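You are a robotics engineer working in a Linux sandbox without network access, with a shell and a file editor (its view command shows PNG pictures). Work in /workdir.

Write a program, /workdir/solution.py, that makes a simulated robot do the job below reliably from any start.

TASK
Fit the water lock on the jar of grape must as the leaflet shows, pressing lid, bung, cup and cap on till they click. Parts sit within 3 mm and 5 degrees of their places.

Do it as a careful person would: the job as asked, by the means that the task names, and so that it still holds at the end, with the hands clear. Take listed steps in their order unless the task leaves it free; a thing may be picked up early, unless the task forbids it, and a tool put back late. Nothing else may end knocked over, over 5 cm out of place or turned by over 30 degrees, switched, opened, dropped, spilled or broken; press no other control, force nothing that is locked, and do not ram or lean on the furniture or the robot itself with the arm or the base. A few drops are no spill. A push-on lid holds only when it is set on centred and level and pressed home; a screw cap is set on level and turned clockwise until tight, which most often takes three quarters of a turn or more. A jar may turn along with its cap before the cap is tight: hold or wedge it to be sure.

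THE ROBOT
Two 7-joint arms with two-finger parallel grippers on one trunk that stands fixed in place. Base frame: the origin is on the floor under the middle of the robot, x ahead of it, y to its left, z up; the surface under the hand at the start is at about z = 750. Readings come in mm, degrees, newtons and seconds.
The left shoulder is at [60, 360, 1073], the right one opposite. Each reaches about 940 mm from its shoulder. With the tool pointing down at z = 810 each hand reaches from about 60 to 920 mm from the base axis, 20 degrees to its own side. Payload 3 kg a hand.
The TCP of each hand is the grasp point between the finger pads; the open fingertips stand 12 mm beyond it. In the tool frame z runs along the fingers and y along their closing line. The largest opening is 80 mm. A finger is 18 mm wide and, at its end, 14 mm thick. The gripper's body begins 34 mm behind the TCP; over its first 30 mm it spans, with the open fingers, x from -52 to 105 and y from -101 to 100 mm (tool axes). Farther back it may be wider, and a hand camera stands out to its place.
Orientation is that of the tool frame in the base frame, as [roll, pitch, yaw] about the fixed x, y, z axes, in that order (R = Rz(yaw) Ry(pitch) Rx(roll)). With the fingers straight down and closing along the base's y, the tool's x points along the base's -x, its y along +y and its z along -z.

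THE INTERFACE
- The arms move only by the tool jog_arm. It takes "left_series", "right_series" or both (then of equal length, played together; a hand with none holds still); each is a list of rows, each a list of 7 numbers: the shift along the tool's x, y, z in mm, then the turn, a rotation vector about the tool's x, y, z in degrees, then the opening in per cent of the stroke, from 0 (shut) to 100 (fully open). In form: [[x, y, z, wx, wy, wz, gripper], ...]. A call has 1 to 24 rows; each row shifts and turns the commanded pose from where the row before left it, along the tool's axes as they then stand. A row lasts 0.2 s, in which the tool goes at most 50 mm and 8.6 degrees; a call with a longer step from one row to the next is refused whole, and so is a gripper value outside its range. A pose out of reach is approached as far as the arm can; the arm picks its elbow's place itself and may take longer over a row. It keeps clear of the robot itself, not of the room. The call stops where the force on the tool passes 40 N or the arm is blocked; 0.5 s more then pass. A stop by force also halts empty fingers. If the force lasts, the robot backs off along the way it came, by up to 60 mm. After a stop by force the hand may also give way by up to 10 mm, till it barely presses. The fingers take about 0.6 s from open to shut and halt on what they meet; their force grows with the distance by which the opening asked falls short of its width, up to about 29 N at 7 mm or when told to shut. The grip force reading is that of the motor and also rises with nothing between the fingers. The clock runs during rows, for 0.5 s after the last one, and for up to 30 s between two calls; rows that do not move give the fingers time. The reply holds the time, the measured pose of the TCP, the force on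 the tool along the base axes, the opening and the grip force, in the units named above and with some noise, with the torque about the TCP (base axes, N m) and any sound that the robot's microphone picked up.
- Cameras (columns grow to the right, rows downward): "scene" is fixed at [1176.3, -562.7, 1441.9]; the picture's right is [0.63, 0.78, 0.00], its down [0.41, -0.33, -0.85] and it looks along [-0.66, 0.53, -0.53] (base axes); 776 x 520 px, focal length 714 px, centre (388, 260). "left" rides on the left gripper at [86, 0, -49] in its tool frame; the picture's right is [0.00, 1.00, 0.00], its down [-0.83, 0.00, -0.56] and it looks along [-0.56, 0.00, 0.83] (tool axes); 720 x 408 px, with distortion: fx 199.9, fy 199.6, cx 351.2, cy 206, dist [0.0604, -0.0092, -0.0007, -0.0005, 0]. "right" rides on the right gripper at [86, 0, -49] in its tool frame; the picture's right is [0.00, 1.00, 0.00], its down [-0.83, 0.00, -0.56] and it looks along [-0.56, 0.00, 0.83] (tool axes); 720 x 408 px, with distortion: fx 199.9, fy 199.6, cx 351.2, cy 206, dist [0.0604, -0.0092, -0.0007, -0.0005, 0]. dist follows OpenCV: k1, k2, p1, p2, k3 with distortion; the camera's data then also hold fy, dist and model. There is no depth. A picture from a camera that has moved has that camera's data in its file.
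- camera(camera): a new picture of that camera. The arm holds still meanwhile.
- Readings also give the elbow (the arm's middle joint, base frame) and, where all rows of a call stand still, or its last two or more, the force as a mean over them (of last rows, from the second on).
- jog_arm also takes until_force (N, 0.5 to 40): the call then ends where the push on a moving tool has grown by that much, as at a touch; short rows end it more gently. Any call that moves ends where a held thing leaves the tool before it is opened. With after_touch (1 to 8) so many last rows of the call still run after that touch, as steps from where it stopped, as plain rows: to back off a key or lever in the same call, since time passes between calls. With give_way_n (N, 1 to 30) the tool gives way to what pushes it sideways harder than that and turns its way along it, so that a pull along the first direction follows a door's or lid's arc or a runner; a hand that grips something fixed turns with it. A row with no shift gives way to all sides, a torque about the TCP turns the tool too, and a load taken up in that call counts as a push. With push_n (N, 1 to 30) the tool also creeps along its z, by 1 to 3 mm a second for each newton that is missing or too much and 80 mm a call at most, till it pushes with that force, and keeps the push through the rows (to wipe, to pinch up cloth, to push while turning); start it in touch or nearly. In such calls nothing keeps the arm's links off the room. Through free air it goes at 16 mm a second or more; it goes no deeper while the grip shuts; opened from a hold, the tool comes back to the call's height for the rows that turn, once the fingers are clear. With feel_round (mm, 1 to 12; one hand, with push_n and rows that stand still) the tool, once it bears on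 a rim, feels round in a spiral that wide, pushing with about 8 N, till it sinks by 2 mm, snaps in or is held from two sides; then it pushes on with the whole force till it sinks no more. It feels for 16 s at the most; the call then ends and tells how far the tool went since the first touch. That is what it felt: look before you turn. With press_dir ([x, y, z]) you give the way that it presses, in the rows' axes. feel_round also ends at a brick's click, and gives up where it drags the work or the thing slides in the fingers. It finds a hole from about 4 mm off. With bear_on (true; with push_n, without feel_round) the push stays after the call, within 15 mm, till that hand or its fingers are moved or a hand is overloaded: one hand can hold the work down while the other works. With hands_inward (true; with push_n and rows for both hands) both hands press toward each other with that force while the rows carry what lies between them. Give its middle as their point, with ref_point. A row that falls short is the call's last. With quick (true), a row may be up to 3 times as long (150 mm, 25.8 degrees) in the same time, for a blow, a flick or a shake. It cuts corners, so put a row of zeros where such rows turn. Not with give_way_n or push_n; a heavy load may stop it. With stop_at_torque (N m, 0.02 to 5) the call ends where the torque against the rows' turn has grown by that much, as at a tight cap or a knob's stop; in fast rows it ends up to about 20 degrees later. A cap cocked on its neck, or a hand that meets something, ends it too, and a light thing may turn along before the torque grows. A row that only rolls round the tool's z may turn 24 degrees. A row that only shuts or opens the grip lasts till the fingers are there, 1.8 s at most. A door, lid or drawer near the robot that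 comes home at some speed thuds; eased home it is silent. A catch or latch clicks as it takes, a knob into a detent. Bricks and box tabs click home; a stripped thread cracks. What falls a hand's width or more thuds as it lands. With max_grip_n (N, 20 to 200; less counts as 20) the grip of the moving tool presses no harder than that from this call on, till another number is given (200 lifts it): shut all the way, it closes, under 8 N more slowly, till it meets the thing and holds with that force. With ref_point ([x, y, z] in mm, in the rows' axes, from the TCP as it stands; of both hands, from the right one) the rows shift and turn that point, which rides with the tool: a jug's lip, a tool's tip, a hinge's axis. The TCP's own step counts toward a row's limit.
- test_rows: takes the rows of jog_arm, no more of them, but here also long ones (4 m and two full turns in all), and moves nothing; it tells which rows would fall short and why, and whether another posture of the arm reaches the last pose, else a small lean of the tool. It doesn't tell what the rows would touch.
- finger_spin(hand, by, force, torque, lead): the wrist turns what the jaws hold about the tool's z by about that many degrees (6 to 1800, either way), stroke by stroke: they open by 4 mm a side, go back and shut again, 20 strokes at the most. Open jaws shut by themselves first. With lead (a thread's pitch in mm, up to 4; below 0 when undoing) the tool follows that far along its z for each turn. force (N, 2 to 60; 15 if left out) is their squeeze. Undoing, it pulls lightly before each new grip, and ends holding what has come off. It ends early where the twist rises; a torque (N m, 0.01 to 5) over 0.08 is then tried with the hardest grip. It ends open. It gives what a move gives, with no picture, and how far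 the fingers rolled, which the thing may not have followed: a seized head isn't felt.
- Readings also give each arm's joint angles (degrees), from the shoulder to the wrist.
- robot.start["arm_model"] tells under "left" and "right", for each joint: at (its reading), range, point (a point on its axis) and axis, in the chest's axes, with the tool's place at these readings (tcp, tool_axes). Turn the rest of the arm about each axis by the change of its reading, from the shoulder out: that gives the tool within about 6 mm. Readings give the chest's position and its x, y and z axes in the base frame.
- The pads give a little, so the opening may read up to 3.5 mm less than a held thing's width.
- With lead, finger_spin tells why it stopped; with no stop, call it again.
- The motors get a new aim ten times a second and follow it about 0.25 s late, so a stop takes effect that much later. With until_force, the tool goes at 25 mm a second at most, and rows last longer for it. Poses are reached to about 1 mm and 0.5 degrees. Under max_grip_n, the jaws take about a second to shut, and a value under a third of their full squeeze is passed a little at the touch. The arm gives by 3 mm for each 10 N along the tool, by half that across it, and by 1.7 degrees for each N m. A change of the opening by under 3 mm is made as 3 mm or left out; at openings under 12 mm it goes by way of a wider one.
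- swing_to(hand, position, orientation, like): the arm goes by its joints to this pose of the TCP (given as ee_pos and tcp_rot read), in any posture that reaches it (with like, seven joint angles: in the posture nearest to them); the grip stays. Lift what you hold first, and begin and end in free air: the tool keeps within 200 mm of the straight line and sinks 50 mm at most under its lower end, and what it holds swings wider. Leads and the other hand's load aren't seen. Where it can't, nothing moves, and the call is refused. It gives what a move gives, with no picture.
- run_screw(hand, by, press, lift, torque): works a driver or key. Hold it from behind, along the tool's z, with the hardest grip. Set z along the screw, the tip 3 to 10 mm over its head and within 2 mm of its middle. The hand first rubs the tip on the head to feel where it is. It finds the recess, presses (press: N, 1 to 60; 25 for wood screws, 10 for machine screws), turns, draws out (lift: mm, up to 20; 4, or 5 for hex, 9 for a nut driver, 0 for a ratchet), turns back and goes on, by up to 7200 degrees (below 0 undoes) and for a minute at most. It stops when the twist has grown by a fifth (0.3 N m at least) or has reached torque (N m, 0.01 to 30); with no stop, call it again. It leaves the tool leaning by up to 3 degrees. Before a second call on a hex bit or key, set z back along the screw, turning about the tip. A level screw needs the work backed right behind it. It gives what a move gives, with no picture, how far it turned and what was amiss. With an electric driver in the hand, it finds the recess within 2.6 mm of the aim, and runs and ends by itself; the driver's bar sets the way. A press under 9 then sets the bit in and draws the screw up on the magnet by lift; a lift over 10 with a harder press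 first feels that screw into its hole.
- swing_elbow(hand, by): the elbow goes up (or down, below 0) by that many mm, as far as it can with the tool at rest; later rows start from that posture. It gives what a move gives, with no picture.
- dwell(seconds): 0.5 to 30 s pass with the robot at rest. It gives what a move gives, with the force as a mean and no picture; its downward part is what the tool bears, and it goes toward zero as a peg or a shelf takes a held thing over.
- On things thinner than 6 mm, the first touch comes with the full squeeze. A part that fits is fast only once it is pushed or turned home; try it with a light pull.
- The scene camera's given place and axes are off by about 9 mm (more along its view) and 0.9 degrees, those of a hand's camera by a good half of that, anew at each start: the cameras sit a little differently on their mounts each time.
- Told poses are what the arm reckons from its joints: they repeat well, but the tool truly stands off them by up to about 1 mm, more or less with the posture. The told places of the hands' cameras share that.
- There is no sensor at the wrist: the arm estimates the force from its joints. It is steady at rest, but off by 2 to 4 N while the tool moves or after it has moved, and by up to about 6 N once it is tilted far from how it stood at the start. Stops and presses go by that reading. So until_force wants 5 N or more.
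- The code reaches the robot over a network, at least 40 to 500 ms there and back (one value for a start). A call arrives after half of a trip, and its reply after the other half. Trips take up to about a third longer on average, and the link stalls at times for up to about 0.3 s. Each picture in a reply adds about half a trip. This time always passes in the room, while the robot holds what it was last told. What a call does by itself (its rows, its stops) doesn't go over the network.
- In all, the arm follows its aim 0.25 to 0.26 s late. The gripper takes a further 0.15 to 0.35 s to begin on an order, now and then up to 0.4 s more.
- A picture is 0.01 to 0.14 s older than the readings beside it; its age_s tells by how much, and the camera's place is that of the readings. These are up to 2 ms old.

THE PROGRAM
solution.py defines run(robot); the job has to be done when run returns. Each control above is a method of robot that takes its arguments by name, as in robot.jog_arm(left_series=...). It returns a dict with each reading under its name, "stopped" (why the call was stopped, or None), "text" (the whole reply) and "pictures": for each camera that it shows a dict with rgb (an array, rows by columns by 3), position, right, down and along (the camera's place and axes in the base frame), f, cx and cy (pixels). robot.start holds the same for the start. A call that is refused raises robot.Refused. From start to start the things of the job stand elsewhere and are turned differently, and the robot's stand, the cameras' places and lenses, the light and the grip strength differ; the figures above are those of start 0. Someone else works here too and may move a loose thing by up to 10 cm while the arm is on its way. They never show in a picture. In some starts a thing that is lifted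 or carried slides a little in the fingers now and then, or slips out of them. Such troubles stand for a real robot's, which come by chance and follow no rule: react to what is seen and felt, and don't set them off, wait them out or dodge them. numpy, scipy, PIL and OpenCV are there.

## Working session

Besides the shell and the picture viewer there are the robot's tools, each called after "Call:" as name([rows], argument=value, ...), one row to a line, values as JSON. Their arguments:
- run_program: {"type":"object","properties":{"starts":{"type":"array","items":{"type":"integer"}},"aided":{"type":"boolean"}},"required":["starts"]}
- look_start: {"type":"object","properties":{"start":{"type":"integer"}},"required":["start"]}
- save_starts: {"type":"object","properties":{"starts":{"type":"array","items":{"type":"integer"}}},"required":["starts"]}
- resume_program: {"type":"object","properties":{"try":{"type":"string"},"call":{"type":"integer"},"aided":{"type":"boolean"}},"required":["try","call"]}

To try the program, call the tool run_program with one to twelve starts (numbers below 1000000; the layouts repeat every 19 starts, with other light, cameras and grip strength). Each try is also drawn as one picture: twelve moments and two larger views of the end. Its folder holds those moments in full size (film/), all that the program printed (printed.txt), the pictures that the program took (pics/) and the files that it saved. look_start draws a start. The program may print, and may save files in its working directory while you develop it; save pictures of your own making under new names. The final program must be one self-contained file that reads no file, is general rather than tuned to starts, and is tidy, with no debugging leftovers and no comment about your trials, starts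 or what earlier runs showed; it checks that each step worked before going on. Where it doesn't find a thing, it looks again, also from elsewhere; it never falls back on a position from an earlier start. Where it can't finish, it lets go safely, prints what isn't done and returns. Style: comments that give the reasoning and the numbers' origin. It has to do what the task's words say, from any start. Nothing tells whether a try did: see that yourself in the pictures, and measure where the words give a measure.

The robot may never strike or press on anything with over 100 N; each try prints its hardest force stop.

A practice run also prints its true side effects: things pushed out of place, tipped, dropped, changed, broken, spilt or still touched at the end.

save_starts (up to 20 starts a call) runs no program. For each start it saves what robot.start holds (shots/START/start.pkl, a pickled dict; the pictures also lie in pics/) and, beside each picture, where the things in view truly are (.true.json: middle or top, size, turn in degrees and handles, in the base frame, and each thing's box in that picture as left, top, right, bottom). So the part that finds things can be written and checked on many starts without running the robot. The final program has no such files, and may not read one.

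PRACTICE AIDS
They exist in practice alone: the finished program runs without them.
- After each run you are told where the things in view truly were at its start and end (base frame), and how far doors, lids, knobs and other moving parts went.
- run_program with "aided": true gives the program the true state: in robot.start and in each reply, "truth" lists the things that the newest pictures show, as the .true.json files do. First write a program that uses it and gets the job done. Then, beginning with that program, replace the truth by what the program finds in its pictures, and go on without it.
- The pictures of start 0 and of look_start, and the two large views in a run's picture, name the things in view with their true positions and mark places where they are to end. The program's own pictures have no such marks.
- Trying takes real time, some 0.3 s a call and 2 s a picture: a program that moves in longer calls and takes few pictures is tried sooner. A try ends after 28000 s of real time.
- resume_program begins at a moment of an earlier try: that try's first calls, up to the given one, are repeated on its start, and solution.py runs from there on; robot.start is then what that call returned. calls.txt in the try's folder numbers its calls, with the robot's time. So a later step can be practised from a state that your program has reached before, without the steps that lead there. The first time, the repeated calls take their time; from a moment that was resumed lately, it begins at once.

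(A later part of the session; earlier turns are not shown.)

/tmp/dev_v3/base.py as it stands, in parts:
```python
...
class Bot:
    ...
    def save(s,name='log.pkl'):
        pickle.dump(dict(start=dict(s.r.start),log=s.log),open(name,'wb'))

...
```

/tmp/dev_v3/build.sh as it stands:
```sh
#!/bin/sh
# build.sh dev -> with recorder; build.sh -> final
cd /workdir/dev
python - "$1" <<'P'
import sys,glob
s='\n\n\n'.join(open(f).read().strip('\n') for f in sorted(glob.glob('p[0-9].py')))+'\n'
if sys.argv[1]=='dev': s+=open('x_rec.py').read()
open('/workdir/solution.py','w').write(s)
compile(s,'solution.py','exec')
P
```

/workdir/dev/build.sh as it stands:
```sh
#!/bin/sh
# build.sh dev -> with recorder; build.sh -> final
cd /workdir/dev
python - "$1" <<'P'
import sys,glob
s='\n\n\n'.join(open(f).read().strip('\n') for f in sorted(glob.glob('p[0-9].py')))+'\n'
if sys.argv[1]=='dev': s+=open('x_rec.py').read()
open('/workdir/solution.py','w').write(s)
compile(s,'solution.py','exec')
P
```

```bash
cd /workdir; python - <<'E'
from PIL import Image, ImageDraw
names=['266_left','272_left','323_left','330_left','381_left','387_left','443_right','449_right','494_left','501_left']
W,H=600,340
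im=Image.new('RGB',(W*2,H*5))
for i,n in enumerate(names):
    p=Image.open(f'runs/040_start319/pics/{n}.png').convert('RGB').resize((W,H))
    ImageDraw.Draw(p).text((5,5),n,fill=(255,255,0))
    im.paste(p,((i%2)*W,(i//2)*H))
im.save('dev/v2.png')
E
sed -n 441,645p solution.py
```

```text
class Driver:
    """Moves the arms and keeps the newest readings."""
    OPEN = 80.0
    # Elbow up and the hand high beside its own shoulder, out of the other arm's way.
    PARKED = np.array([-14.0, -18, 0, 122, 0, 76, -14])

    def __init__(self, robot):
        self.robot, self.now = robot, robot.start
        self.arms = {hand: Arm(hand, robot.start) for hand in HANDS}
        self.asked = {hand: min(self.gap(hand), self.OPEN) for hand in HANDS}
        self.load = dict.fromkeys(HANDS)         # the held part, posed in the tool frame
        self.clicks = 0

    # -- readings
    def tool(self, hand):
        rotation = Rotation.from_euler("xyz", self.now[hand + "_tcp_rot"], degrees=True)
        return pose(rotation.as_matrix(), self.now[hand + "_ee_pos"])

    def joints(self, hand):
        return np.array(self.now[hand + "_joint angles"])

    def gap(self, hand):
        return self.now[hand + "_finger_gap"]

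    def grips(self, hand, name):
        """Whether the jaws are shut on a part: the pads give by 1 mm, soft parts by up to 8 more."""
        return self.asked[hand] == 0 and -11 < self.gap(hand) - 2 * BAND[name][0] < 2.5

    def call(self, control, **arguments):
        """Use one of the robot's controls, and keep its readings and what it heard."""
        try:
            reply = getattr(self.robot, control)(**arguments)
        except self.robot.Refused as refusal:
            raise NoWay(f"{control} was refused: {refusal}") from None
        if "left_ee_pos" in reply:
            self.now = reply
        # A part snaps as it goes home and pops if it comes out again.
        heard = "".join(line for line in reply["text"].splitlines() if line.startswith("heard"))
        self.clicks += heard.count("snap") - heard.count("pop")
        return reply

    # -- what is free
    def idle_arm(self, hand, parked=False):
        q = self.PARKED if parked else self.joints(other(hand))
        T, centres, radii = self.arms[other(hand)].balls(q[None])
        gripper = np.array([(0, y, z, 55) for y in (-60, 0, 60) for z in (-20, -80, -140)]
                           + [(85, 0, -60, 40), (0, 0, -200, 55), (0, 0, -250, 55)], float)
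        return Balls(np.vstack([centres[0], apply(T[0], gripper[:, :3])]),
                     np.r_[radii, gripper[:, 3]] + 15)

    @staticmethod
    def hand_room(hand, tools, things, gap, load=None):
        """Clearance of the hand, and of what it holds, at these tool poses."""
        balls = [hand_balls(hand), finger_balls(gap)]
        if load is not None:
            balls.append(load.balls())
            balls[-1][:, :3] = apply(load.T, balls[-1][:, :3])
        balls = np.vstack(balls)
        return clearance(apply(tools, balls[:, :3]), balls[:, 3], things)

    def link_room(self, hand, q, things):
        """Clearance of the arm's links, less 8 mm as the arm picks its own elbow place."""
        _, centres, radii = self.arms[hand].balls(q)
        return clearance(centres, radii + 8, things)

    def postures(self, hand, goals, things):
        """The easiest clear posture for each tool pose, and its cost (inf where there is none)."""
        arm = self.arms[hand]
        swivels = (0, -45, 45, 80)
        seeds = np.vstack([arm.seeds(goals, swivel) for swivel in swivels])
        q, met = arm.solve(np.tile(goals, (len(swivels), 1, 1)), seeds, 30, 0.15)
        cost = self.posture_cost(hand, q, met, things) + 0.3 * np.abs(q[:, 2]) / 45
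        q, cost = q.reshape(len(swivels), -1, 7), cost.reshape(len(swivels), -1)
        best, each = cost.argmin(0), np.arange(len(goals))
        return q[best, each], cost[best, each]

    def posture_cost(self, hand, q, met, things):
        room = self.link_room(hand, q, things + [self.idle_arm(hand, parked=True)])
        cost = self.arms[hand].strain(q) + np.clip(1 - room / 25, 0, 1)
        # Under 40 degrees of bend the elbow is near its stretched, singular posture.
        return np.where(met & (room > 0) & (q[:, 3] > 40), cost, np.inf)

    def follow(self, hand, q, waypoints, things):
        """Postures after straight moves through batches of tool poses, and the worst cost."""
        worst = np.zeros(len(q))
        for goals in waypoints:
            q, met = self.arms[hand].solve(goals, q, 8)
            worst = np.maximum(worst, self.posture_cost(hand, q, met, things))
        return q, worst

    # -- moves
    def jog(self, hand, rows, **options):
        for first in range(0, len(rows), 24):
            series = {hand + "_series": [[float(v) for v in row] for row in rows[first:first + 24]]}
            stopped = self.call("jog_arm", **series, **options)["stopped"]
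            if stopped:
                return stopped
        return None

    def still(self, hand, count):
        return [[0, 0, 0, 0, 0, 0, self.asked[hand] / self.OPEN * 100]] * count

    def line(self, hand, goal, step=25.0, **options):
        """Go straight to a tool pose in rows of so many mm; gives why it stopped, if it did."""
        here = self.tool(hand)
        mm, degrees = gap_between(here, goal)
        way = np.concatenate([here[None], blend(here, goal, int(max(mm / step, degrees / 5)) + 1)])
        steps = inv(way[:-1]) @ way[1:]
        turns = Rotation.from_matrix(steps[:, :3, :3]).as_rotvec(degrees=True)
        opening = self.still(hand, 1)[0][6]
        return self.jog(hand, [[*s[:3, 3], *w, opening] for s, w in zip(steps, turns)], **options)

    def settle(self, hand, goal, within=0.35):
        """Go to a tool pose in free air and work off what the joints' friction leaves over."""
        for _ in range(4):
            mm, degrees = gap_between(self.tool(hand), goal)
            if mm < within and degrees < 0.4:
                return
            if self.line(hand, goal):
                break
        if gap_between(self.tool(hand), goal)[0] > 2.5:
            raise Trouble(f"the {hand} hand did not reach its pose")

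    def jaws(self, hand, gap):
        self.asked[hand] = min(gap, self.OPEN)
        self.jog(hand, self.still(hand, 1))
        self.jog(hand, self.still(hand, 1))      # the pads spring back, and the reading with them

    def press(self, hand, newtons, rows, **options):
        """Push straight down with a force while so many rows pass."""
        down = (-Z @ self.tool(hand)[:3, :3]).tolist()
        self.jog(hand, self.still(hand, rows), push_n=newtons, press_dir=down, **options)

    def way_room(self, hand, corners, things):
        """Clearances along a way that runs straight in the joints from corner to corner."""
        q = np.vstack([np.linspace(a, b, int(np.abs(b - a).max() / 1.5) + 2)
                       for a, b in zip(corners, corners[1:])])
        things = things + [self.idle_arm(hand)]
        tools = self.arms[hand].forward(q)[0]
        return np.minimum(self.link_room(hand, q, things),
                          self.hand_room(hand, tools, things, self.gap(hand), self.load[hand]))

    def find_way(self, hand, goal, things):
        """Corners of a clear way to a posture: straight, else over raised or random ones."""
        arm, here = self.arms[hand], self.joints(hand)
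        random = np.random.default_rng(0)

        def raised(q, by):
            T = arm.forward(q[None])[0][0]
            inward = unit((arm.shoulder - T[:3, 3]) * [1, 1, 0])
            return arm.solve(moved(T, by * (Z + 0.2 * inward))[None], q)[0][0]

        def ways():
            yield []
            for a, b in ((0, 60), (60, 0), (130, 0), (0, 130), (130, 60), (60, 130), (220, 60),
                         (60, 220), (250, 250)):
                yield [raised(q, by) for q, by in ((here, a), (goal, b)) if by]
            for _ in range(60):
                a, b = (raised(q, random.uniform(0, 250)) for q in (here, goal))
                middle = (a + b) / 2 + random.normal(0, 15, 7) - [0, 15, 0, 0, 0, 0, 0]
                yield [a, np.clip(middle, arm.low + 10, arm.high - 10), b]

        best, best_score = None, -np.inf
        for between in ways():
            corners = [here] + between + [goal]
            room = self.way_room(hand, corners, things)
            # Wanted: 25 mm all the way, but no more than the ends have close to the ends.
            ramp = 2.0 * np.arange(len(room)) - 2
            wanted = np.minimum(25, np.minimum(room[0] + ramp, room[-1] + ramp[::-1]))
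            score = (room - wanted).min()
            if score >= 0:
                return corners
            if score > best_score and room.min() >= min(6, room[0] - 1, room[-1] - 1):
                best, best_score = corners, score
        if best is None:
            raise NoWay(f"the {hand} arm has no clear way")
        return best

    def travel(self, hand, goal, things):
        """Swing the arm to a posture through free air."""
        corners = self.find_way(hand, goal, things)
        for a, b in zip(corners, corners[1:]):
            # Short legs keep each swing close to the way that was checked.
            legs = int((np.abs(b - a) / [35, 35, 45, 35, 60, 45, 100]).max()) + 1
            for q in np.linspace(a, b, legs + 1)[1:]:
                T = self.arms[hand].forward(q[None])[0][0]
                stopped = self.call("swing_to", hand=hand, position=T[:3, 3].tolist(),
                                    orientation=roll_pitch_yaw(T), like=q.tolist())["stopped"]
                if stopped:
                    raise Trouble(f"a swing {stopped}")

    def park(self, hand, things):
        if np.abs(self.joints(hand) - self.PARKED).max() > 6:
            self.travel(hand, self.PARKED, things)

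    def bring(self, hand, goal, things):
        """Park the other arm, then swing this one to a posture."""
        self.park(other(hand), things)
        self.travel(hand, goal, things)


# ------------------------------------------------------------------------------------ pictures


def chroma_of(rgb):
```

View /workdir/dev/v2.png

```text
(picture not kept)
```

```bash
cd /workdir; sed -n 1344,1365p solution.py; sed -n 1530,2031p solution.py
```

```text
class Job:
    def __init__(self, robot):
        self.driver = Driver(robot)
        self.lenses = {hand: Lens() for hand in HANDS}
        self.first = {name: View(picture, Lens()) for name, picture in robot.start["pictures"].items()}
        self.mounts = {hand: inv(self.first[hand].told) @ self.driver.tool(hand) for hand in HANDS}
        self.things = {}                         # each thing by its name, as last seen
        self.home = []                           # the parts that are fitted
        self.views = []                          # the newest survey
        self.origin = None                       # the held part as it lay
        self.taken = None                        # the same as it was taken, in the tool frame
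        self.hand = HANDS[0]                     # the hand that worked last
        self.unchecked = ORDER[1:]               # later parts that may have to be moved first
        self.setbacks = 0                        # troubles with the part whose turn it is
        self.touches = self.retakes = 0          # how often it was touched up, or taken off again
        self.attempts = 0                        # how often the present grasp was brought to the seat

    # -- what is where
    @property
    def next(self):
        return ORDER[len(self.home)]

                    bell = right_way_round(newest.things[0], views, others)
                    self.things["bell"] = at_rest(bell, self.things["board"])
                    return

    # -- planning
    def takes(self, part, grips, things):
        return [hold for hand in HANDS for hold in holds(self.driver, hand, part, grips, things)]

    def direct_carries(self, part):
        """Ways to take the part as it lies and to seat it with the same grasp when its turn has
        come, the best first."""
        name, stack = part.name, self.stack(part.name)
        things = stack + self.around("jar", *ORDER[:ORDER.index(name) + 1])
        grips = seating_grips(name, self.goal(name), stack)
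        return carries(self.driver, self.takes(part, grips, things), grips, self.goal(name), things)

    def free_places(self, part, ways):
        """Poses in which the part could rest on bare ground with room all round, the best first."""
        board, jar = self.things["board"], self.things["jar"]
        spots = np.array([jar.middle * [1, 1, 0] + [x, y, BOARD - 4]
                          for x in range(-300, 151, 25) for y in range(-400, 401, 25)])
        size = np.hypot(part.radius, part.height / 2)
        rims = spots[:, None] + ring(size + 12, 0)
        on_board = (board.distance(rims) < 0).all(1)
        spots[:, 2] = np.where(on_board, BOARD, TABLE)
        others = self.around(part.name, "board")
        patches = spots[:, None] + disc(size + 12, 0)
        bare = np.where(on_board, *(votes(ground, self.views, self.stack(), patches).mean(1)
                                    for ground in ("board", "table")))
        room = np.min([thing.distance(spots + 20 * Z) - (50 if thing.middle[2] > 800 else 0)
                       for thing in others], 0)
        cost = (2 * want(room, size + 15, size + 70) + np.abs(spots[:, 0] - 580) / 150
                + np.linalg.norm(spots - part.middle, axis=1) / 300)
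        cost[(bare < 0.6) | (~on_board & (board.distance(spots + 4 * Z) < size + 25))] = np.inf
        for _ in range(4):
            if np.isfinite(cost.min()):
                spot = spots[cost.argmin()]
                cost[np.linalg.norm(spots - spot, axis=1) < 80] = np.inf
                for way in ways:
                    yield way.at(moved(way.T, [*(spot - way.middle)[:2], spot[2] - way.lowest()]))

    def better_place(self, part, takes, grips, cost_now):
        """(take, leave, place) that moves the part to where it is easier to take; else None."""
        best = None
        for place in itertools.islice(self.free_places(part, flat_ways(part.name)), 14):
            moves = carries(self.driver, takes, grips, place, self.around(part.name))
            then = moves and self.direct_carries(place)
            # A second handling has to be worth its own risk.
            if then and max(moves[0][0], then[0][0]) + 1.5 < cost_now:
                cost_now, best = max(moves[0][0], then[0][0]) + 1.5, (*moves[0][1:], place)
                if cost_now < min(take.cost for take in takes) + 3:
                    break
        return best

    # -- taking and leaving
    def measure_loose(self, name, hand, views):
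        """Fit a loose part to one more close picture; it may have been moved since the last."""
        views.append(self.look(hand))
        newest, every = track([self.things[name]], views, self.around(name, "board"), (2, 2, 4))
        if newest.agreement < 0.7 * FOUND[name] or np.linalg.norm(newest.change[:3]) > 12:
            raise Trouble(f"the {name} is not where it was seen")
        self.things[name] = at_rest(every.things[0], self.things["board"])
        return every.things[0].middle

    def take(self, name, hold):
        driver, hand, views = self.driver, hold.hand, []
        grip = inv(self.things[name].T) @ hold.tool
        self.hand = hand
        driver.bring(hand, hold.above, self.around())
        driver.jaws(hand, hold.opening)
        for height in (22, 0):
            self.measure_loose(name, hand, views)
            if driver.line(hand, moved(self.things[name].T @ grip, height * Z), 5, until_force=8):
                raise Trouble(f"the fingers met something on their way to the {name}")
        driver.settle(hand, self.things[name].T @ grip)
        middle = self.measure_loose(name, hand, views)
        driver.jaws(hand, 0)
        self.check_grip(hand, name)
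        # The part counts as where this camera saw it, so the camera's error drops out when it aims.
        part = self.origin = self.things.pop(name)
        self.note_load(hand, part.at(moved(part.T, middle - part.middle)))
        self.lift(hand)
        self.measure_held(hand, first=True)

    def note_load(self, hand, part):
        """The jaws have shut on a part; they draw its axis into the plane midway between them."""
        T = inv(self.driver.tool(hand)) @ part.T
        axis, band = unit(T[:3, 2] * [1, 0, 1]), np.clip(inv(T)[2, 3], *BAND[part.name][1:3])
        foot = (T[:3, 3] + band * T[:3, 2]) * [1, 0, 1] - band * axis
        self.taken = part.at(pose(np.column_stack([np.cross(Y, axis), Y, axis]), foot))
        self.hand, self.driver.load[hand], self.attempts = hand, self.taken, 0

    def lift(self, hand):
        """Go straight up.  A part that sticks is let go, as the jar would come up with it."""
        driver = self.driver
        up = moved(driver.tool(hand), APPROACH * Z)
        stopped = driver.line(hand, up, 5, until_force=10)       # the jar weighs about 13 N
        if stopped and driver.load[hand]:
            name = driver.load[hand].name
            self.let_go(hand)
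            raise Trouble(f"the lift of the {name} {stopped}")

    def check_grip(self, hand, name):
        if not self.driver.grips(hand, name):
            self.driver.load[hand] = None
            raise Trouble(f"the jaws read {self.driver.gap(hand):.0f} mm: they don't hold the {name}")

    def measure_held(self, hand, first=False, least=0.5):
        """Take a picture and fit the held part to it; gives the picture."""
        driver, name = self.driver, self.taken.name
        driver.jaws(hand, 0)
        self.check_grip(hand, name)
        view = self.look(hand)
        guess, slid = fit_in_hand(self.taken, view, first)
        if guess.agreement < least * FOUND[name]:
            raise Trouble(f"the {name} is not seen as it should be in the hand")
        driver.load[hand] = guess.things[0]
        if first or slid:
            self.taken = guess.things[0]
        view.load = guess.seen_in(view)
        return view

    def leaves(self, hand, goal):
        """How the hand can bring the part to the goal as it now holds it: one hold, or none."""
        grip = Grips(inv(self.driver.load[hand].T)[None], np.zeros(1), np.zeros(1))
        # The last 3 mm are left to the touch.
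        return holds(self.driver, hand, goal.at(moved(goal.T, 3 * Z)), grip, self.around())

    def tool_for(self, hand, goal, like):
        """The tool pose that puts the held part at the goal, rolled as near to a pose as can be."""
        tools = goal.T @ turn(Z, np.arange(0, 360, 0.5)) @ inv(self.driver.load[hand].T)
        return tools[np.sum(tools[:, :3, :3] * like[:3, :3], (1, 2)).argmax()]

    def let_go(self, hand):
        driver = self.driver
        part, driver.load[hand] = driver.load[hand], None
        self.things[part.name] = part.at(driver.tool(hand) @ part.T)
        driver.jaws(hand, 2 * BAND[part.name][0] + 9)
        driver.line(hand, moved(driver.tool(hand), APPROACH * Z), 12)

    def put_down(self, place, hold):
        driver, hand = self.driver, hold.hand
        driver.bring(hand, hold.above, self.around())
        self.measure_held(hand, least=0)         # however it is held, the touch tells when it is down
        tool = self.tool_for(hand, place, hold.tool)
        if not driver.line(hand, moved(tool, 10 * Z), 12, until_force=8):
            driver.line(hand, moved(tool, -1 * Z), 1.5, until_force=5)
        self.let_go(hand)

    def set_aside(self, hand):
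        """Put what the hand holds on a free place, or else back where it was taken."""
        part = self.driver.load[hand]
        places = self.free_places(part.at(self.driver.tool(hand) @ part.T), flat_ways(part.name))
        for place in itertools.chain(places, [self.origin]):
            for hold in self.leaves(hand, place):
                return self.put_down(place, hold)
        raise Trouble(f"there is no place to put the {part.name} down")

    def relocate(self, name, ways):
        """Move a part that is hard to take and seat by these ways; tells whether it was moved."""
        part, cost = self.things[name], ways[0][0] if ways else np.inf
        if cost < 4.5:
            return False
        grips = all_grips(name)
        takes = self.takes(part, grips, self.around(name))
        move = takes and self.better_place(part, takes, grips, cost)
        if not move:
            return False
        print(f"Moving the {name} to a better place.")
        self.take(name, move[0])
        self.put_down(move[2], move[1])
        self.take_stock()
        return True

    def prepare(self, name):
        """Before the stack grows and is in the arms' way, see to a part that will be hard to take,
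        or that teeters on the board's edge and would roll away at a jolt."""
        part = self.things.get(name)
        if part:
            unsafe = teeters(part, self.things["board"])
            self.relocate(name, [] if unsafe else self.direct_carries(part))

    def turn_over(self, name):
        """So near the table one hand can't turn a part over: it takes it and passes it to the other."""
        grips = all_grips(name)
        grips = some(grips, np.abs(grips.leans) >= 150)
        takes = self.takes(self.things[name], grips, self.around(name))
        if not takes:
            raise Trouble(f"no hand can take the {name}, which lies upside down")
        print(f"Turning the {name} over.")
        hold = min(takes, key=lambda hold: hold.cost)
        self.take(name, hold)
        self.hand_over(hold.hand, other(hold.hand))

    def hand_over(self, giver, taker):
        """The taker comes at the part's top, with its jaws crosswise to the giver's."""
        driver, things, name = self.driver, self.around(), self.taken.name
        grips = seating_grips(name, self.goal(name), self.stack())
        grip = grips.poses[np.where(grips.leans == 0, grips.costs, np.inf).argmin()]
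        offer, ready, grip = meeting(driver, giver, grip, things)
        driver.bring(giver, offer, things)
        driver.travel(taker, ready, things)
        wide = 2 * BAND[name][0] + 20
        driver.jaws(taker, wide)
        self.measure_held(giver)
        part = driver.load[giver].at(driver.tool(giver) @ driver.load[giver].T)
        driver.settle(taker, part.T @ grip @ shift(-30 * Z))
        if not driver.line(taker, part.T @ grip, 3, until_force=8):
            driver.jaws(taker, 0)
        empty = taker
        if driver.grips(taker, name):
            self.note_load(taker, part)
            empty, driver.load[giver] = giver, None
        driver.jaws(empty, wide)
        driver.line(empty, driver.tool(empty) @ shift(-STAND_OFF * Z), 12)
        if empty == taker:
            raise Trouble(f"the {taker} hand did not get hold of the {name}")
        self.measure_held(taker, first=True)

    def fetch(self, name):
        """Take the part so that it can be seated, or else move it to where that can be done."""
        if self.things[name].axis[2] < -0.8:
            return self.turn_over(name)
        ways = self.direct_carries(self.things[name])
        if self.relocate(name, ways):
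            return
        if not ways:
            raise Trouble(f"no hand can take the {name} where it lies")
        # After two setbacks with the best grasp, the next best are tried.
        ways = [way for way in ways if way[0] < ways[0][0] + 2]
        self.take(name, ways[self.setbacks // 2 % len(ways)][1])

    # -- fitting
    def reaches(self, hand, tool):
        """Whether the hand can go straight to a pose nearby, clear of everything."""
        driver = self.driver
        way = blend(driver.tool(hand), tool, 4)
        _, cost = driver.follow(hand, driver.joints(hand)[None], way[:, None], self.around())
        room = driver.hand_room(hand, way, self.around(), driver.gap(hand), driver.load[hand])
        return np.isfinite(cost[0]) and room.min() > 6

    def aim(self, name, hold):
        """Measure the held part and the stack in the same pictures, so that the camera's own
        error drops out; ends just over the stack, and gives the tool pose for the part at home."""
        driver, hand, views = self.driver, hold.hand, []
        driver.bring(hand, hold.above, self.around())
        above, entry = driver.tool(hand), self.entry(name)

        def look_at(tool, least):
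            driver.settle(hand, tool, 1.0)
            views.append(self.measure_held(hand))
            newest, every = track(self.stack(), views, [], 0.15)
            if newest.agreement > 0.35:
                self.keep_stack(every)
            elif newest.agreement > least or newest.seen < 25:
                views.pop()
            else:
                self.find_jar_again()
                raise Trouble("the jar was not where it had been seen")

        # The first picture has to show the stack well.  With the fingers down, the part hides less
        # of it from further over the jar; a hand that leans far sees more of it from further back.
        toward = -unit(above[:3, :3] @ CAMERA_AT * [1, 1, 0])
        steps = (45, 25) if angle_between(above[:3, 2], -Z) < 45 else (-70, -35)
        look_at(next((T for T in (moved(above, by * toward) for by in steps)
                      if self.reaches(hand, T)), above), 0.35)
        # From very close, the clear cup's faint edges often fit poorly; such a picture is left out.
        for rise in (25, 7):
            look_at(self.tool_for(hand, self.seat(name, entry + rise), hold.tool), 0.15)
        tool = self.tool_for(hand, self.seat(name), hold.tool)
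        driver.settle(hand, moved(tool, (entry + 3) * Z))
        return tool

    def press_till_click(self, hand):
        """The parts click at 16 to 24 N; the push is raised only as far as needed."""
        for newtons in (16, 24, 30):
            if self.driver.clicks < 1:
                self.driver.press(hand, newtons, 8)

    def press_home(self, name, hold):
        driver, hand = self.driver, hold.hand
        tool = self.aim(name, hold)

        def height():
            return (driver.tool(hand) - tool)[2, 3]

        # A cap that snaps in the jaws can jerk the parts under it out of their seats, so it is only
        # set on here, with short rows and a light push, and is pressed once it is let go.
        row, push, search = (1, 7, 8) if name == "cap" else (2, 12, 16)
        driver.clicks = 0
        if not driver.line(hand, moved(tool, -7 * Z), row, until_force=6) and not driver.clicks:
            raise Trouble(f"the {name} met nothing on its way down")
        # A part that has gone in is first felt on its catch, some 3 mm over its seat.  One that
        # only grazes the rim's bevel slides in under a plain push, without feeling round.
        if height() > 6:
            driver.press(hand, push, 8)
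        if height() > max(6, self.entry(name) - 8) and driver.clicks < 1:
            driver.press(hand, search, 6, feel_round=4)
            if height() > self.entry(name) - 3.5 and driver.clicks < 1:
                raise Trouble(f"the {name} stayed on the rim")
        if name != "cap":
            self.press_till_click(hand)
        self.let_go(hand)

    def drop_in(self, name, hold):
        """The cup is too narrow for the fingers beside the bell, so they let go just over its rim."""
        driver, hand = self.driver, hold.hand
        tool = self.aim(name, hold)
        fingers = finger_balls(driver.gap(hand))
        lowest = (apply(tool, fingers[:, :3])[:, 2] - fingers[:, 3]).min()
        rim = self.seat("cup").top[2]
        tool = moved(tool, max(0, rim + 2 - lowest) * Z)
        if driver.line(hand, tool, 3, until_force=7):
            raise Trouble("the bell met something on its way into the cup")
        driver.settle(hand, tool, 0.25)
        self.let_go(hand)
        self.things[name] = self.seat(name)

    def fit_held(self, hand):
        name = self.driver.load[hand].name
        leaves = self.leaves(hand, self.goal(name))
        self.attempts += 1
        if not leaves or self.attempts > 2:
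            self.set_aside(hand)
            raise Trouble(f"the {name} was put down to be taken afresh")
        (self.drop_in if name == "bell" else self.press_home)(name, leaves[0])

    # -- checking and finishing
    def offset(self, part):
        """How far a part is from its seat: aside (mm), up (mm), and its tilt (degrees)."""
        off = part.middle - self.seat(part.name).middle
        return np.linalg.norm(off[:2]), off[2], angle_between(part.axis, Z)

    def inspect(self, part, least, survey=()):
        """Measure a part that should be on the stack, in two close pictures.  If less than this
        share of its outline is met there, it is looked for all over the stack."""
        name = part.name
        self.things[name] = part
        views = self.look_down_on(part.top, STEEP_EYES if name == "bell" else CLOSE_EYES)
        del self.things[name]
        if not views:
            raise Trouble(f"no hand can look at the {name}")
        stack = Guess(self.stack(), (3, 3, 2), 0.15)
        # Of the bell only the top is seen, which tells little about its tilt.
        guess = Guess([part], 3, 0.5 if name == "bell" else 3)
        fit([stack, guess], views, reaches=(8, 6, 4, 3, 2, 1.5))
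        if guess.agreement > least:
            self.keep_stack(stack)
            part = guess.things[0]
            # The other parts click only the right way up; the bell's shading has to show it.
            self.things[name] = right_way_round(part, views, []) if name == "bell" else part
        elif part := find_perched(name, [*views, *survey], self.stack()):
            # A bell that leans in the cup is dealt with as if it stood upright under its top.
            upright = name == "bell" and part.top[2] < self.seat("cup").top[2]
            self.things[name] = part.at(shift(part.top - part.height * Z)) if upright else part

    def touch_top(self, part, gap, aside):
        """Set the fingertips on a part's top, fingers down and with the TCP so far aside along
        the closing line; gives the hand."""
        driver, things = self.driver, self.around()
        tools = moved(tool_down(np.arange(-180, 180, 20), 0), part.top) @ shift([0, aside, -FINGER_TIP])
        options = []
        for hand in HANDS:
            q, cost = driver.postures(hand, tools, things)
            above, worst = driver.follow(hand, q, [moved(tools, APPROACH * Z)], things)
            # The hand that looked at the part shares its camera's error, so it is preferred.
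            cost = np.maximum(cost, worst) + 3 * (hand != self.hand)
            options.append((cost.min(), hand, above[cost.argmin()], tools[cost.argmin()]))
        cost, hand, above, tool = min(options, key=lambda option: option[0])
        if not np.isfinite(cost):
            raise Trouble(f"no hand reaches the {part.name}'s top")
        driver.bring(hand, above, things)
        driver.jaws(hand, gap)
        driver.settle(hand, moved(tool, 18 * Z))
        if not driver.line(hand, moved(tool, -8 * Z), 2, until_force=5):
            raise Trouble(f"the fingers did not meet the {part.name}")
        if driver.tool(hand)[2, 3] - tool[2, 3] > 6:
            raise Trouble(f"the fingers met something over the {part.name}")
        return hand

    def press_from_above(self, part):
        """Let go, a part is free to centre itself; the fingertips span its top's rim."""
        hand = self.touch_top(part, 2 * BAND[part.name][0] - 20, 0)
        self.press_till_click(hand)
        self.lift(hand)
        if self.driver.clicks > 0:
            self.things[part.name] = self.seat(part.name)

    def nudge(self, bell):
        """Drag the bell to the middle by its top with one finger, the other staying outside the cup."""
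        driver, gap = self.driver, 40
        off = (bell.middle - self.seat("bell").middle) * [1, 1, 0]
        hand = self.touch_top(bell, gap, gap / 2 + 7)
        # After a touch the hand barely presses; 1.2 mm further down it bears with about 4 N.
        down = moved(driver.tool(hand), -1.2 * Z)
        driver.line(hand, down)
        driver.line(hand, moved(down, -off), 0.7)
        self.lift(hand)
        self.things["bell"] = bell.at(moved(bell.T, -off / 2))

    def finish(self, name):
        """Look at a part that is on the stack: it is home, or gets a touch, or is taken again."""
        self.inspect(self.things[name], 0.7 * FOUND[name])
        if name not in self.things:
            raise Trouble(f"the {name} is not seen where it was left")
        part = self.things[name]
        aside, rise, tilt = self.offset(part)
        if name == "bell":
            # Of the 3 mm allowed, some are kept for the error in measuring, which is about 0.5 mm.
            in_cup = -6 < rise < 4 and tilt < 90
            home = in_cup and aside < (1.6 if self.touches < 4 else 2.3)
            mend = self.nudge if in_cup else None
        else:
            # A part that has clicked is centred; the lid hides the jar's rim that it is compared with.
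            centred = aside < (8 if name == "lid" else 3)
            home = self.driver.clicks > 0 and centred and abs(rise) < 3 and tilt < 5
            mend = self.press_from_above if aside < 4 and tilt < 12 else None
        if home:
            if name == "lid":
                self.things["jar"] = Round("jar", moved(self.things["jar"].T, (
                    part.middle - self.seat(name).middle) * [1, 1, 0]))
            self.home.append(name)
            self.things[name] = self.seat(name)
            self.setbacks = self.touches = self.retakes = self.driver.clicks = 0
            print(f"The {name} is fitted.")
        elif mend and self.touches < (6 if name == "bell" else 3):
            self.touches += 1
            mend(part)
        elif self.retakes < 2:
            self.touches, self.retakes = 0, self.retakes + 1
            self.fetch(name)
        else:
            raise Trouble(f"the {name} is on the stack but does not go home")

    # -- the whole
    def step(self):
        driver, name = self.driver, self.next
        busy = [hand for hand in HANDS if driver.load[hand]]
        if busy and driver.load[busy[0]].name != name:
            self.set_aside(busy[0])
            self.take_stock()
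        elif busy:
            self.fit_held(busy[0])
        elif name not in self.things:
            self.take_stock()
        elif self.unchecked:
            self.prepare(self.unchecked[0])
            self.unchecked, self.setbacks = self.unchecked[1:], 0
        elif self.offset(self.things[name])[0] < 12:
            self.finish(name)
        else:
            self.fetch(name)

    def back_off(self):
        """After a trouble: let go of what was not properly taken, and draw a low hand straight up."""
        driver = self.driver
        for hand in HANDS:
            if driver.load[hand] and not driver.grips(hand, driver.load[hand].name):
                driver.load[hand] = None
            if driver.tool(hand)[2, 3] < 1060:
                if driver.load[hand] is None and driver.asked[hand] == 0 and driver.gap(hand) > 5:
                    driver.jaws(hand, driver.gap(hand) + 16)
                self.lift(hand)

    def run(self):
        lost, troubles = False, []
        for _ in range(70):
            try:
                if lost:
                    self.back_off()
                    if not any(self.driver.load.values()):
                        self.take_stock()
                lost = False
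                self.step()
            except (Trouble, ValueError) as trouble:     # a fit to a useless picture may not solve
                print(f"Trouble: {trouble}.")
                troubles.append(str(trouble))
                lost, self.setbacks = True, self.setbacks + 1
            hopeless = len(troubles) > 12 or (len(troubles) > 3 and len(set(troubles[-4:])) == 1)
            if hopeless or self.home == ORDER:
                break
        self.wind_up(lost)

    def wind_up(self, lost):
        """Leave nothing in the hands and the hands clear, and say what is not done."""
        driver = self.driver
        for hand in HANDS:
            try:
                if lost:
                    self.back_off()
                if driver.load[hand]:
                    self.set_aside(hand)
                driver.park(hand, self.around() if "board" in self.things else [ROOF])
            except Trouble as trouble:
                print(f"Trouble: {trouble}.")
            lost = False
        left = ORDER[len(self.home):]
        print("Not done: " + ", ".join(left) + " not fitted." if left else "The water lock is fitted.")


def run(robot):
    Job(robot).run()
```

```bash
cd /workdir; cat dev/with.sh; python - <<'E'
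from PIL import Image, ImageDraw
names=['211_left','213_left','257_left','259_left','315_left','340_left','344_left','373_left','375_left','392_left']
W,H=600,340
im=Image.new('RGB',(W*2,H*5))
for i,n in enumerate(names):
    p=Image.open(f'runs/040_start319/pics/{n}.png').convert('RGB').resize((W,H))
    ImageDraw.Draw(p).text((5,5),n,fill=(255,255,0))
    im.paste(p,((i%2)*W,(i//2)*H))
im.save('dev/v2.png')
E
cat > solution.py <<'E'
def run(robot):
    s = robot.start
    for k, v in s.items():
        if k.startswith(("left_", "right_")) and ("finger" in k or "force" in k or "ee_pos" in k):
            print(k, v)
    r = robot.dwell(seconds=0.5)
    print(r["text"])
E
```

```text
#!/bin/sh
cd /workdir/dev; ./build.sh dev; python - "$@" <<'P'
import sys
s=open('/workdir/solution.py').read(); i=s.index("import sys; sys.path.insert")
open('/workdir/solution.py','w').write(s[:i]+''.join(open(f).read()+'\n' for f in sys.argv[1:])+s[i:])
P
```

View /workdir/dev/v2.png

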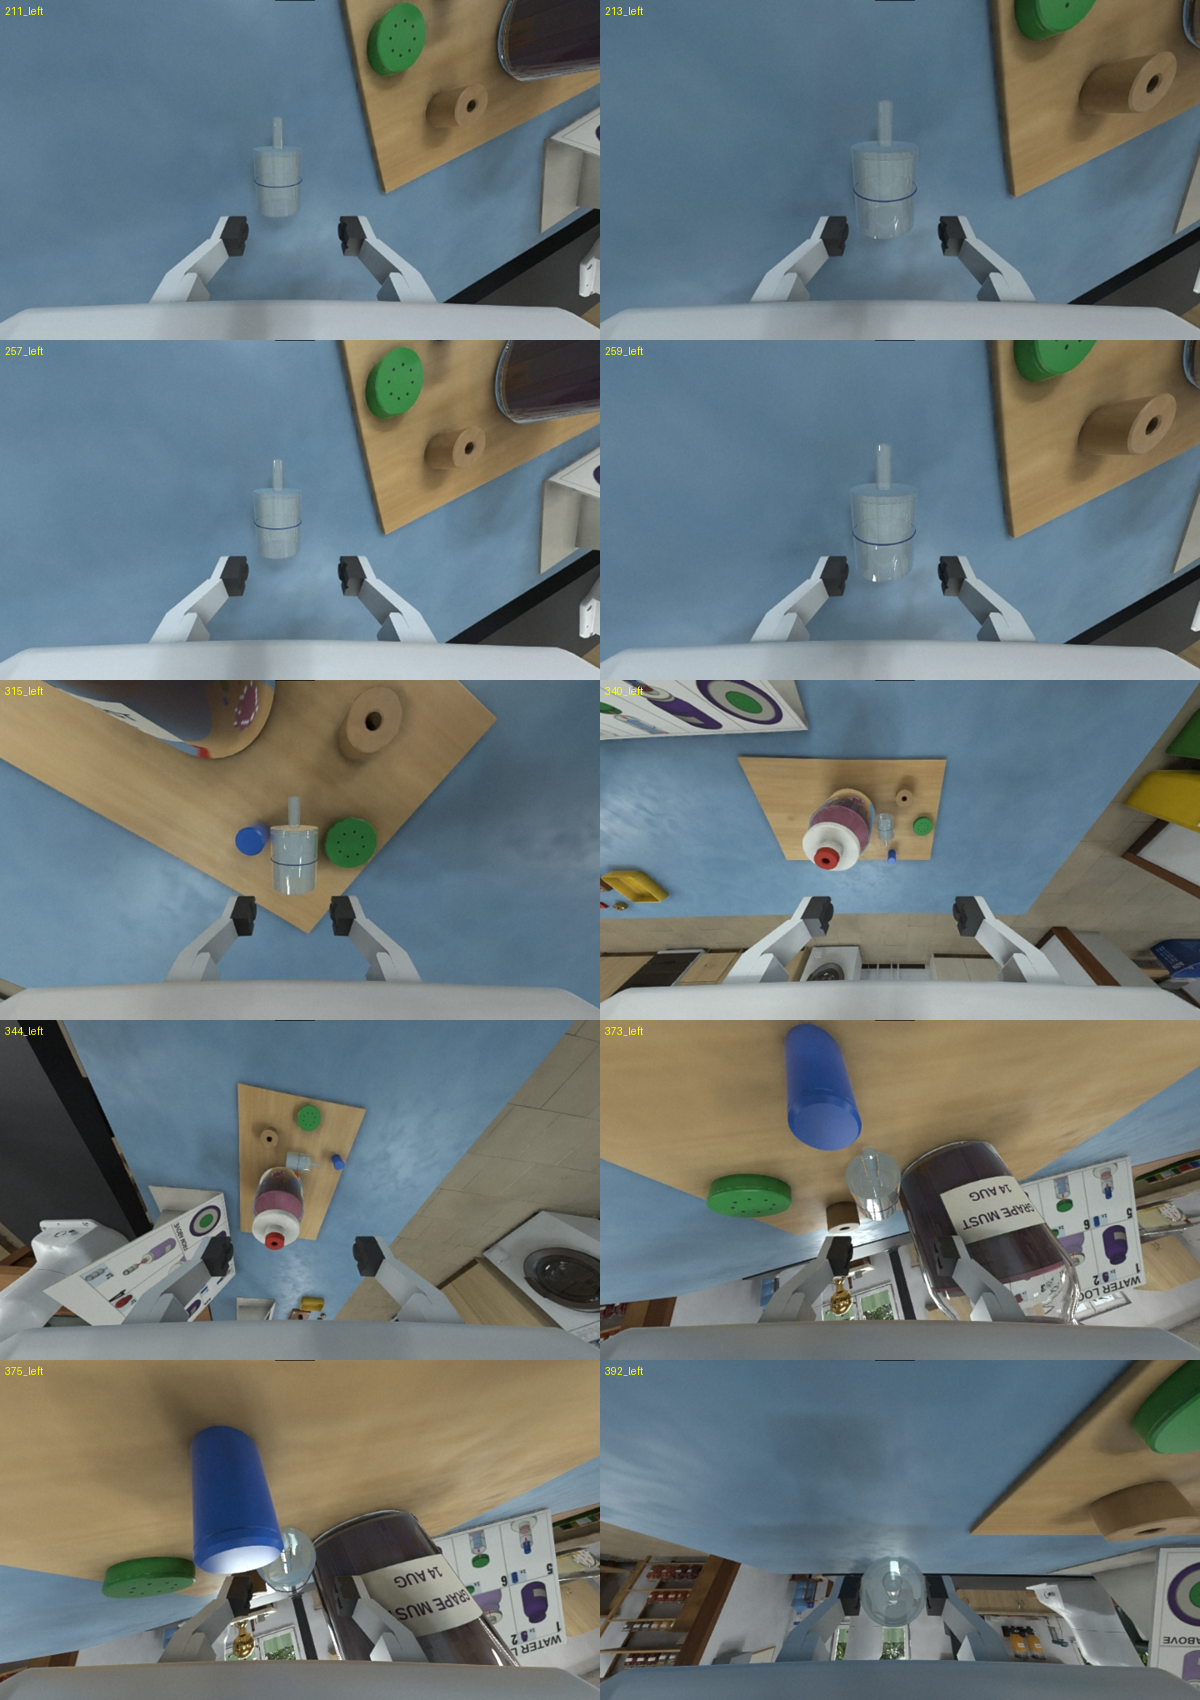

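Call:
resume_program(try="040_start319", call=235)

```text
start 319: the program ran to its end; ended at 369 s after 1 calls; force stops 0; side effects: lock cup is still touched; picture: runs/041_start319/film.png
truly, at the start (base frame, mm): water lock bell middle [689.0, 88.0, 778.0], turned 29.0 degrees; collared lid middle [583.0, -221.0, 772.0], turned 151.0 degrees; rubber bung middle [719.0, -210.0, 771.0], turned 5.0 degrees; water lock cup middle [606.0, 291.0, 771.0], turned -113.0 degrees; vented cap middle [659.0, 151.0, 765.0], turned 71.0 degrees; jar of grape must middle [620.0, -25.0, 840.0], turned 90.0 degrees; water lock leaflet middle [382.0, -298.0, 883.0], turned 94.0 degrees; wine board middle [640.0, -25.0, 768.0], turned 90.0 degrees
truly, at the end (base frame, mm): water lock bell middle [689.0, 88.0, 778.0], turned 29.0 degrees; collared lid middle [620.0, -25.0, 928.0], turned 150.0 degrees; rubber bung middle [620.0, -25.0, 941.0], turned -150.0 degrees; water lock cup middle [664.0, 315.0, 810.0], turned -63.0 degrees; vented cap middle [659.0, 151.0, 765.0], turned 71.0 degrees; jar of grape must middle [620.0, -25.0, 840.0], turned 90.0 degrees; wine board middle [640.0, -25.0, 768.0], turned 90.0 degrees; water lock leaflet middle [382.0, -298.0, 883.0], turned 94.0 degrees
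left_ee_pos [636.5, 309.3, 834.0]
left_wrist_force [-1.3, 0.9, -1.0]
left_finger_gap 40.8
left_finger_force 43.9
right_ee_pos [507.3, -471.7, 1179.2]
right_wrist_force [-0.2, -1.9, -1.4]
right_finger_gap 79.9
right_finger_force 0.0
time_s: 368.6
left_ee_pos: [636.5, 309.5, 834.0]
left_tcp_rot: [165.3, 13.3, 18.9]
left_wrist_force: [-1.3, 1.2, -1.4]
left_mean force: [-1.21, 1.05, -1.16]
left_torque: [-0.2, -0.12, 0.12]
left_finger_gap: 40.8
left_finger_force: 43.9
left_joint angles: [-39.9, 38.4, 42.3, 115.1, -10.0, 43.8, -154.1]
left_elbow: [283.0, 473.9, 1283.0]
right_ee_pos: [507.4, -471.6, 1179.1]
right_tcp_rot: [-179.9, -0.2, 180.0]
right_wrist_force: [-0.1, -1.7, -1.4]
right_mean force: [-0.12, -1.76, -1.38]
right_torque: [-0.03, 0.05, 0.08]
right_finger_gap: 79.9
right_finger_force: 0.0
right_joint angles: [-13.3, -17.9, -0.6, 121.9, -0.3, 76.2, -13.8]
right_elbow: [41.3, -356.0, 1399.1]
chest position: [0.1, 0.2, 1073.0]
chest axes: [[1.0, 0.0, 0.0], [0.0, 1.0, 0.0], [0.0, 0.0, 1.0]]
```

```bash
cd /workdir; cat > solution.py <<'E'
def run(robot):
    print(robot.start["text"])
E
```

```text
(no output)
```

Call:
resume_program(try="040_start319", call=236)

```text
start 319: the program ran to its end; ended at 369 s after 0 calls; force stops 0; side effects: lock cup is still touched; picture: runs/042_start319/film.png
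truly, at the start (base frame, mm): water lock bell middle [689.0, 88.0, 778.0], turned 29.0 degrees; collared lid middle [583.0, -221.0, 772.0], turned 151.0 degrees; rubber bung middle [719.0, -210.0, 771.0], turned 5.0 degrees; water lock cup middle [606.0, 291.0, 771.0], turned -113.0 degrees; vented cap middle [659.0, 151.0, 765.0], turned 71.0 degrees; jar of grape must middle [620.0, -25.0, 840.0], turned 90.0 degrees; water lock leaflet middle [382.0, -298.0, 883.0], turned 94.0 degrees; wine board middle [640.0, -25.0, 768.0], turned 90.0 degrees
truly, at the end (base frame, mm): water lock bell middle [689.0, 88.0, 778.0], turned 29.0 degrees; collared lid middle [620.0, -25.0, 928.0], turned 150.0 degrees; rubber bung middle [620.0, -25.0, 941.0], turned -150.0 degrees; water lock cup middle [674.0, 176.0, 911.0], turned -30.0 degrees; vented cap middle [659.0, 151.0, 765.0], turned 71.0 degrees; jar of grape must middle [620.0, -25.0, 840.0], turned 90.0 degrees; wine board middle [640.0, -25.0, 768.0], turned 90.0 degrees; water lock leaflet middle [382.0, -298.0, 883.0], turned 94.0 degrees
time_s: 369.1
left_ee_pos: [667.6, 175.2, 957.3]
left_tcp_rot: [171.3, 42.3, 44.0]
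left_wrist_force: [1.7, 0.3, -0.7]
left_torque: [0.07, 0.22, 0.02]
left_finger_gap: 40.1
left_finger_force: 41.4
left_joint angles: [-16.8, 36.8, 29.1, 91.1, 22.7, 75.6, -132.2]
left_elbow: [308.0, 392.9, 1283.0]
right_ee_pos: [507.4, -471.8, 1179.1]
right_tcp_rot: [-179.9, -0.2, 180.0]
right_wrist_force: [-1.8, -1.4, -1.6]
right_torque: [-0.22, -0.18, 0.12]
right_finger_gap: 79.9
right_finger_force: 0.0
right_joint angles: [-13.3, -18.0, -0.6, 121.9, -0.3, 76.1, -13.8]
right_elbow: [41.3, -356.0, 1399.1]
chest position: [0.3, 0.2, 1073.0]
chest axes: [[1.0, -0.0002, -0.0002], [0.0002, 1.0, 0.0], [0.0002, 0.0, 1.0]]
```

Call:
resume_program(try="040_start319", call=289)

```text
start 319: the program ran to its end; ended at 457 s after 0 calls; force stops 0; side effects: none; picture: runs/043_start319/film.png
truly, at the start (base frame, mm): water lock bell middle [689.0, 88.0, 778.0], turned 29.0 degrees; collared lid middle [583.0, -221.0, 772.0], turned 151.0 degrees; rubber bung middle [719.0, -210.0, 771.0], turned 5.0 degrees; water lock cup middle [606.0, 291.0, 771.0], turned -113.0 degrees; vented cap middle [659.0, 151.0, 765.0], turned 71.0 degrees; jar of grape must middle [620.0, -25.0, 840.0], turned 90.0 degrees; water lock leaflet middle [382.0, -298.0, 883.0], turned 94.0 degrees; wine board middle [640.0, -25.0, 768.0], turned 90.0 degrees
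truly, at the end (base frame, mm): water lock bell middle [689.0, 88.0, 778.0], turned 29.0 degrees; collared lid middle [620.0, -25.0, 928.0], turned 150.0 degrees; rubber bung middle [620.0, -25.0, 941.0], turned -150.0 degrees; water lock cup middle [721.0, 121.0, 779.0], turned 108.0 degrees; vented cap middle [656.0, 140.0, 765.0], turned 75.0 degrees; jar of grape must middle [620.0, -25.0, 840.0], turned 90.0 degrees; wine board middle [640.0, -25.0, 768.0], turned 90.0 degrees; water lock leaflet middle [382.0, -298.0, 883.0], turned 94.0 degrees
time_s: 456.9
left_ee_pos: [669.4, 40.6, 993.0]
left_tcp_rot: [-134.6, 0.9, 137.6]
left_wrist_force: [0.4, 0.4, -0.8]
left_torque: [-0.01, 0.18, 0.27]
left_finger_gap: 0.0
left_finger_force: 33.4
left_joint angles: [10.2, 42.1, 9.4, 72.4, 34.7, 87.3, -32.9]
left_elbow: [326.0, 297.9, 1253.0]
right_ee_pos: [507.4, -471.5, 1179.1]
right_tcp_rot: [-179.8, 0.1, -179.9]
right_wrist_force: [0.5, -2.1, -0.5]
right_torque: [0.1, 0.27, -0.05]
right_finger_gap: 79.9
right_finger_force: 0.1
right_joint angles: [-13.4, -18.1, -0.5, 122.2, -0.3, 75.8, -13.9]
right_elbow: [40.0, -356.0, 1399.1]
chest position: [0.1, 0.2, 1073.0]
chest axes: [[1.0, 0.0, 0.0], [0.0, 1.0, 0.0], [0.0, 0.0, 1.0]]
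```

Call:
resume_program(try="040_start319", call=402)

```text
start 319: the program ran to its end; ended at 639 s after 0 calls; force stops 0; side effects: none; picture: runs/044_start319/film.png
truly, at the start (base frame, mm): water lock bell middle [689.0, 88.0, 778.0], turned 29.0 degrees; collared lid middle [583.0, -221.0, 772.0], turned 151.0 degrees; rubber bung middle [719.0, -210.0, 771.0], turned 5.0 degrees; water lock cup middle [606.0, 291.0, 771.0], turned -113.0 degrees; vented cap middle [659.0, 151.0, 765.0], turned 71.0 degrees; jar of grape must middle [620.0, -25.0, 840.0], turned 90.0 degrees; water lock leaflet middle [382.0, -298.0, 883.0], turned 94.0 degrees; wine board middle [640.0, -25.0, 768.0], turned 90.0 degrees
truly, at the end (base frame, mm): water lock bell middle [690.0, 87.0, 778.0], turned 29.0 degrees; collared lid middle [620.0, -25.0, 928.0], turned 150.0 degrees; rubber bung middle [620.0, -25.0, 941.0], turned -150.0 degrees; water lock cup middle [721.0, 121.0, 779.0], turned 108.0 degrees; vented cap middle [656.0, 140.0, 765.0], turned 75.0 degrees; jar of grape must middle [620.0, -25.0, 840.0], turned 90.0 degrees; wine board middle [640.0, -25.0, 768.0], turned 90.0 degrees
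time_s: 638.8
left_ee_pos: [507.9, 472.5, 1179.0]
left_tcp_rot: [-179.9, 0.1, 179.8]
left_wrist_force: [-0.6, 0.2, 0.6]
left_torque: [-0.04, -0.06, 0.15]
left_finger_gap: 79.9
left_finger_force: 0.1
left_joint angles: [-13.0, -18.0, -1.0, 122.0, -0.2, 75.9, -14.1]
left_elbow: [41.1, 356.9, 1399.0]
right_ee_pos: [528.7, 268.1, 885.6]
right_tcp_rot: [179.7, -40.1, -0.2]
right_wrist_force: [0.2, -0.8, -1.0]
right_torque: [-0.13, 0.17, -0.04]
right_finger_gap: 0.0
right_finger_force: 30.1
right_joint angles: [52.5, 48.1, 7.3, 80.1, -60.4, 45.1, -81.3]
right_elbow: [228.3, -124.0, 1223.1]
chest position: [0.1, 0.2, 1073.0]
chest axes: [[1.0, 0.0, 0.0], [0.0, 1.0, 0.0], [0.0, 0.0, 1.0]]
```

```bash
cd /workdir; cp dev/final_v4.py solution.py; cmp solution.py dev/final_v4.py && echo restored
```

```text
restored
```

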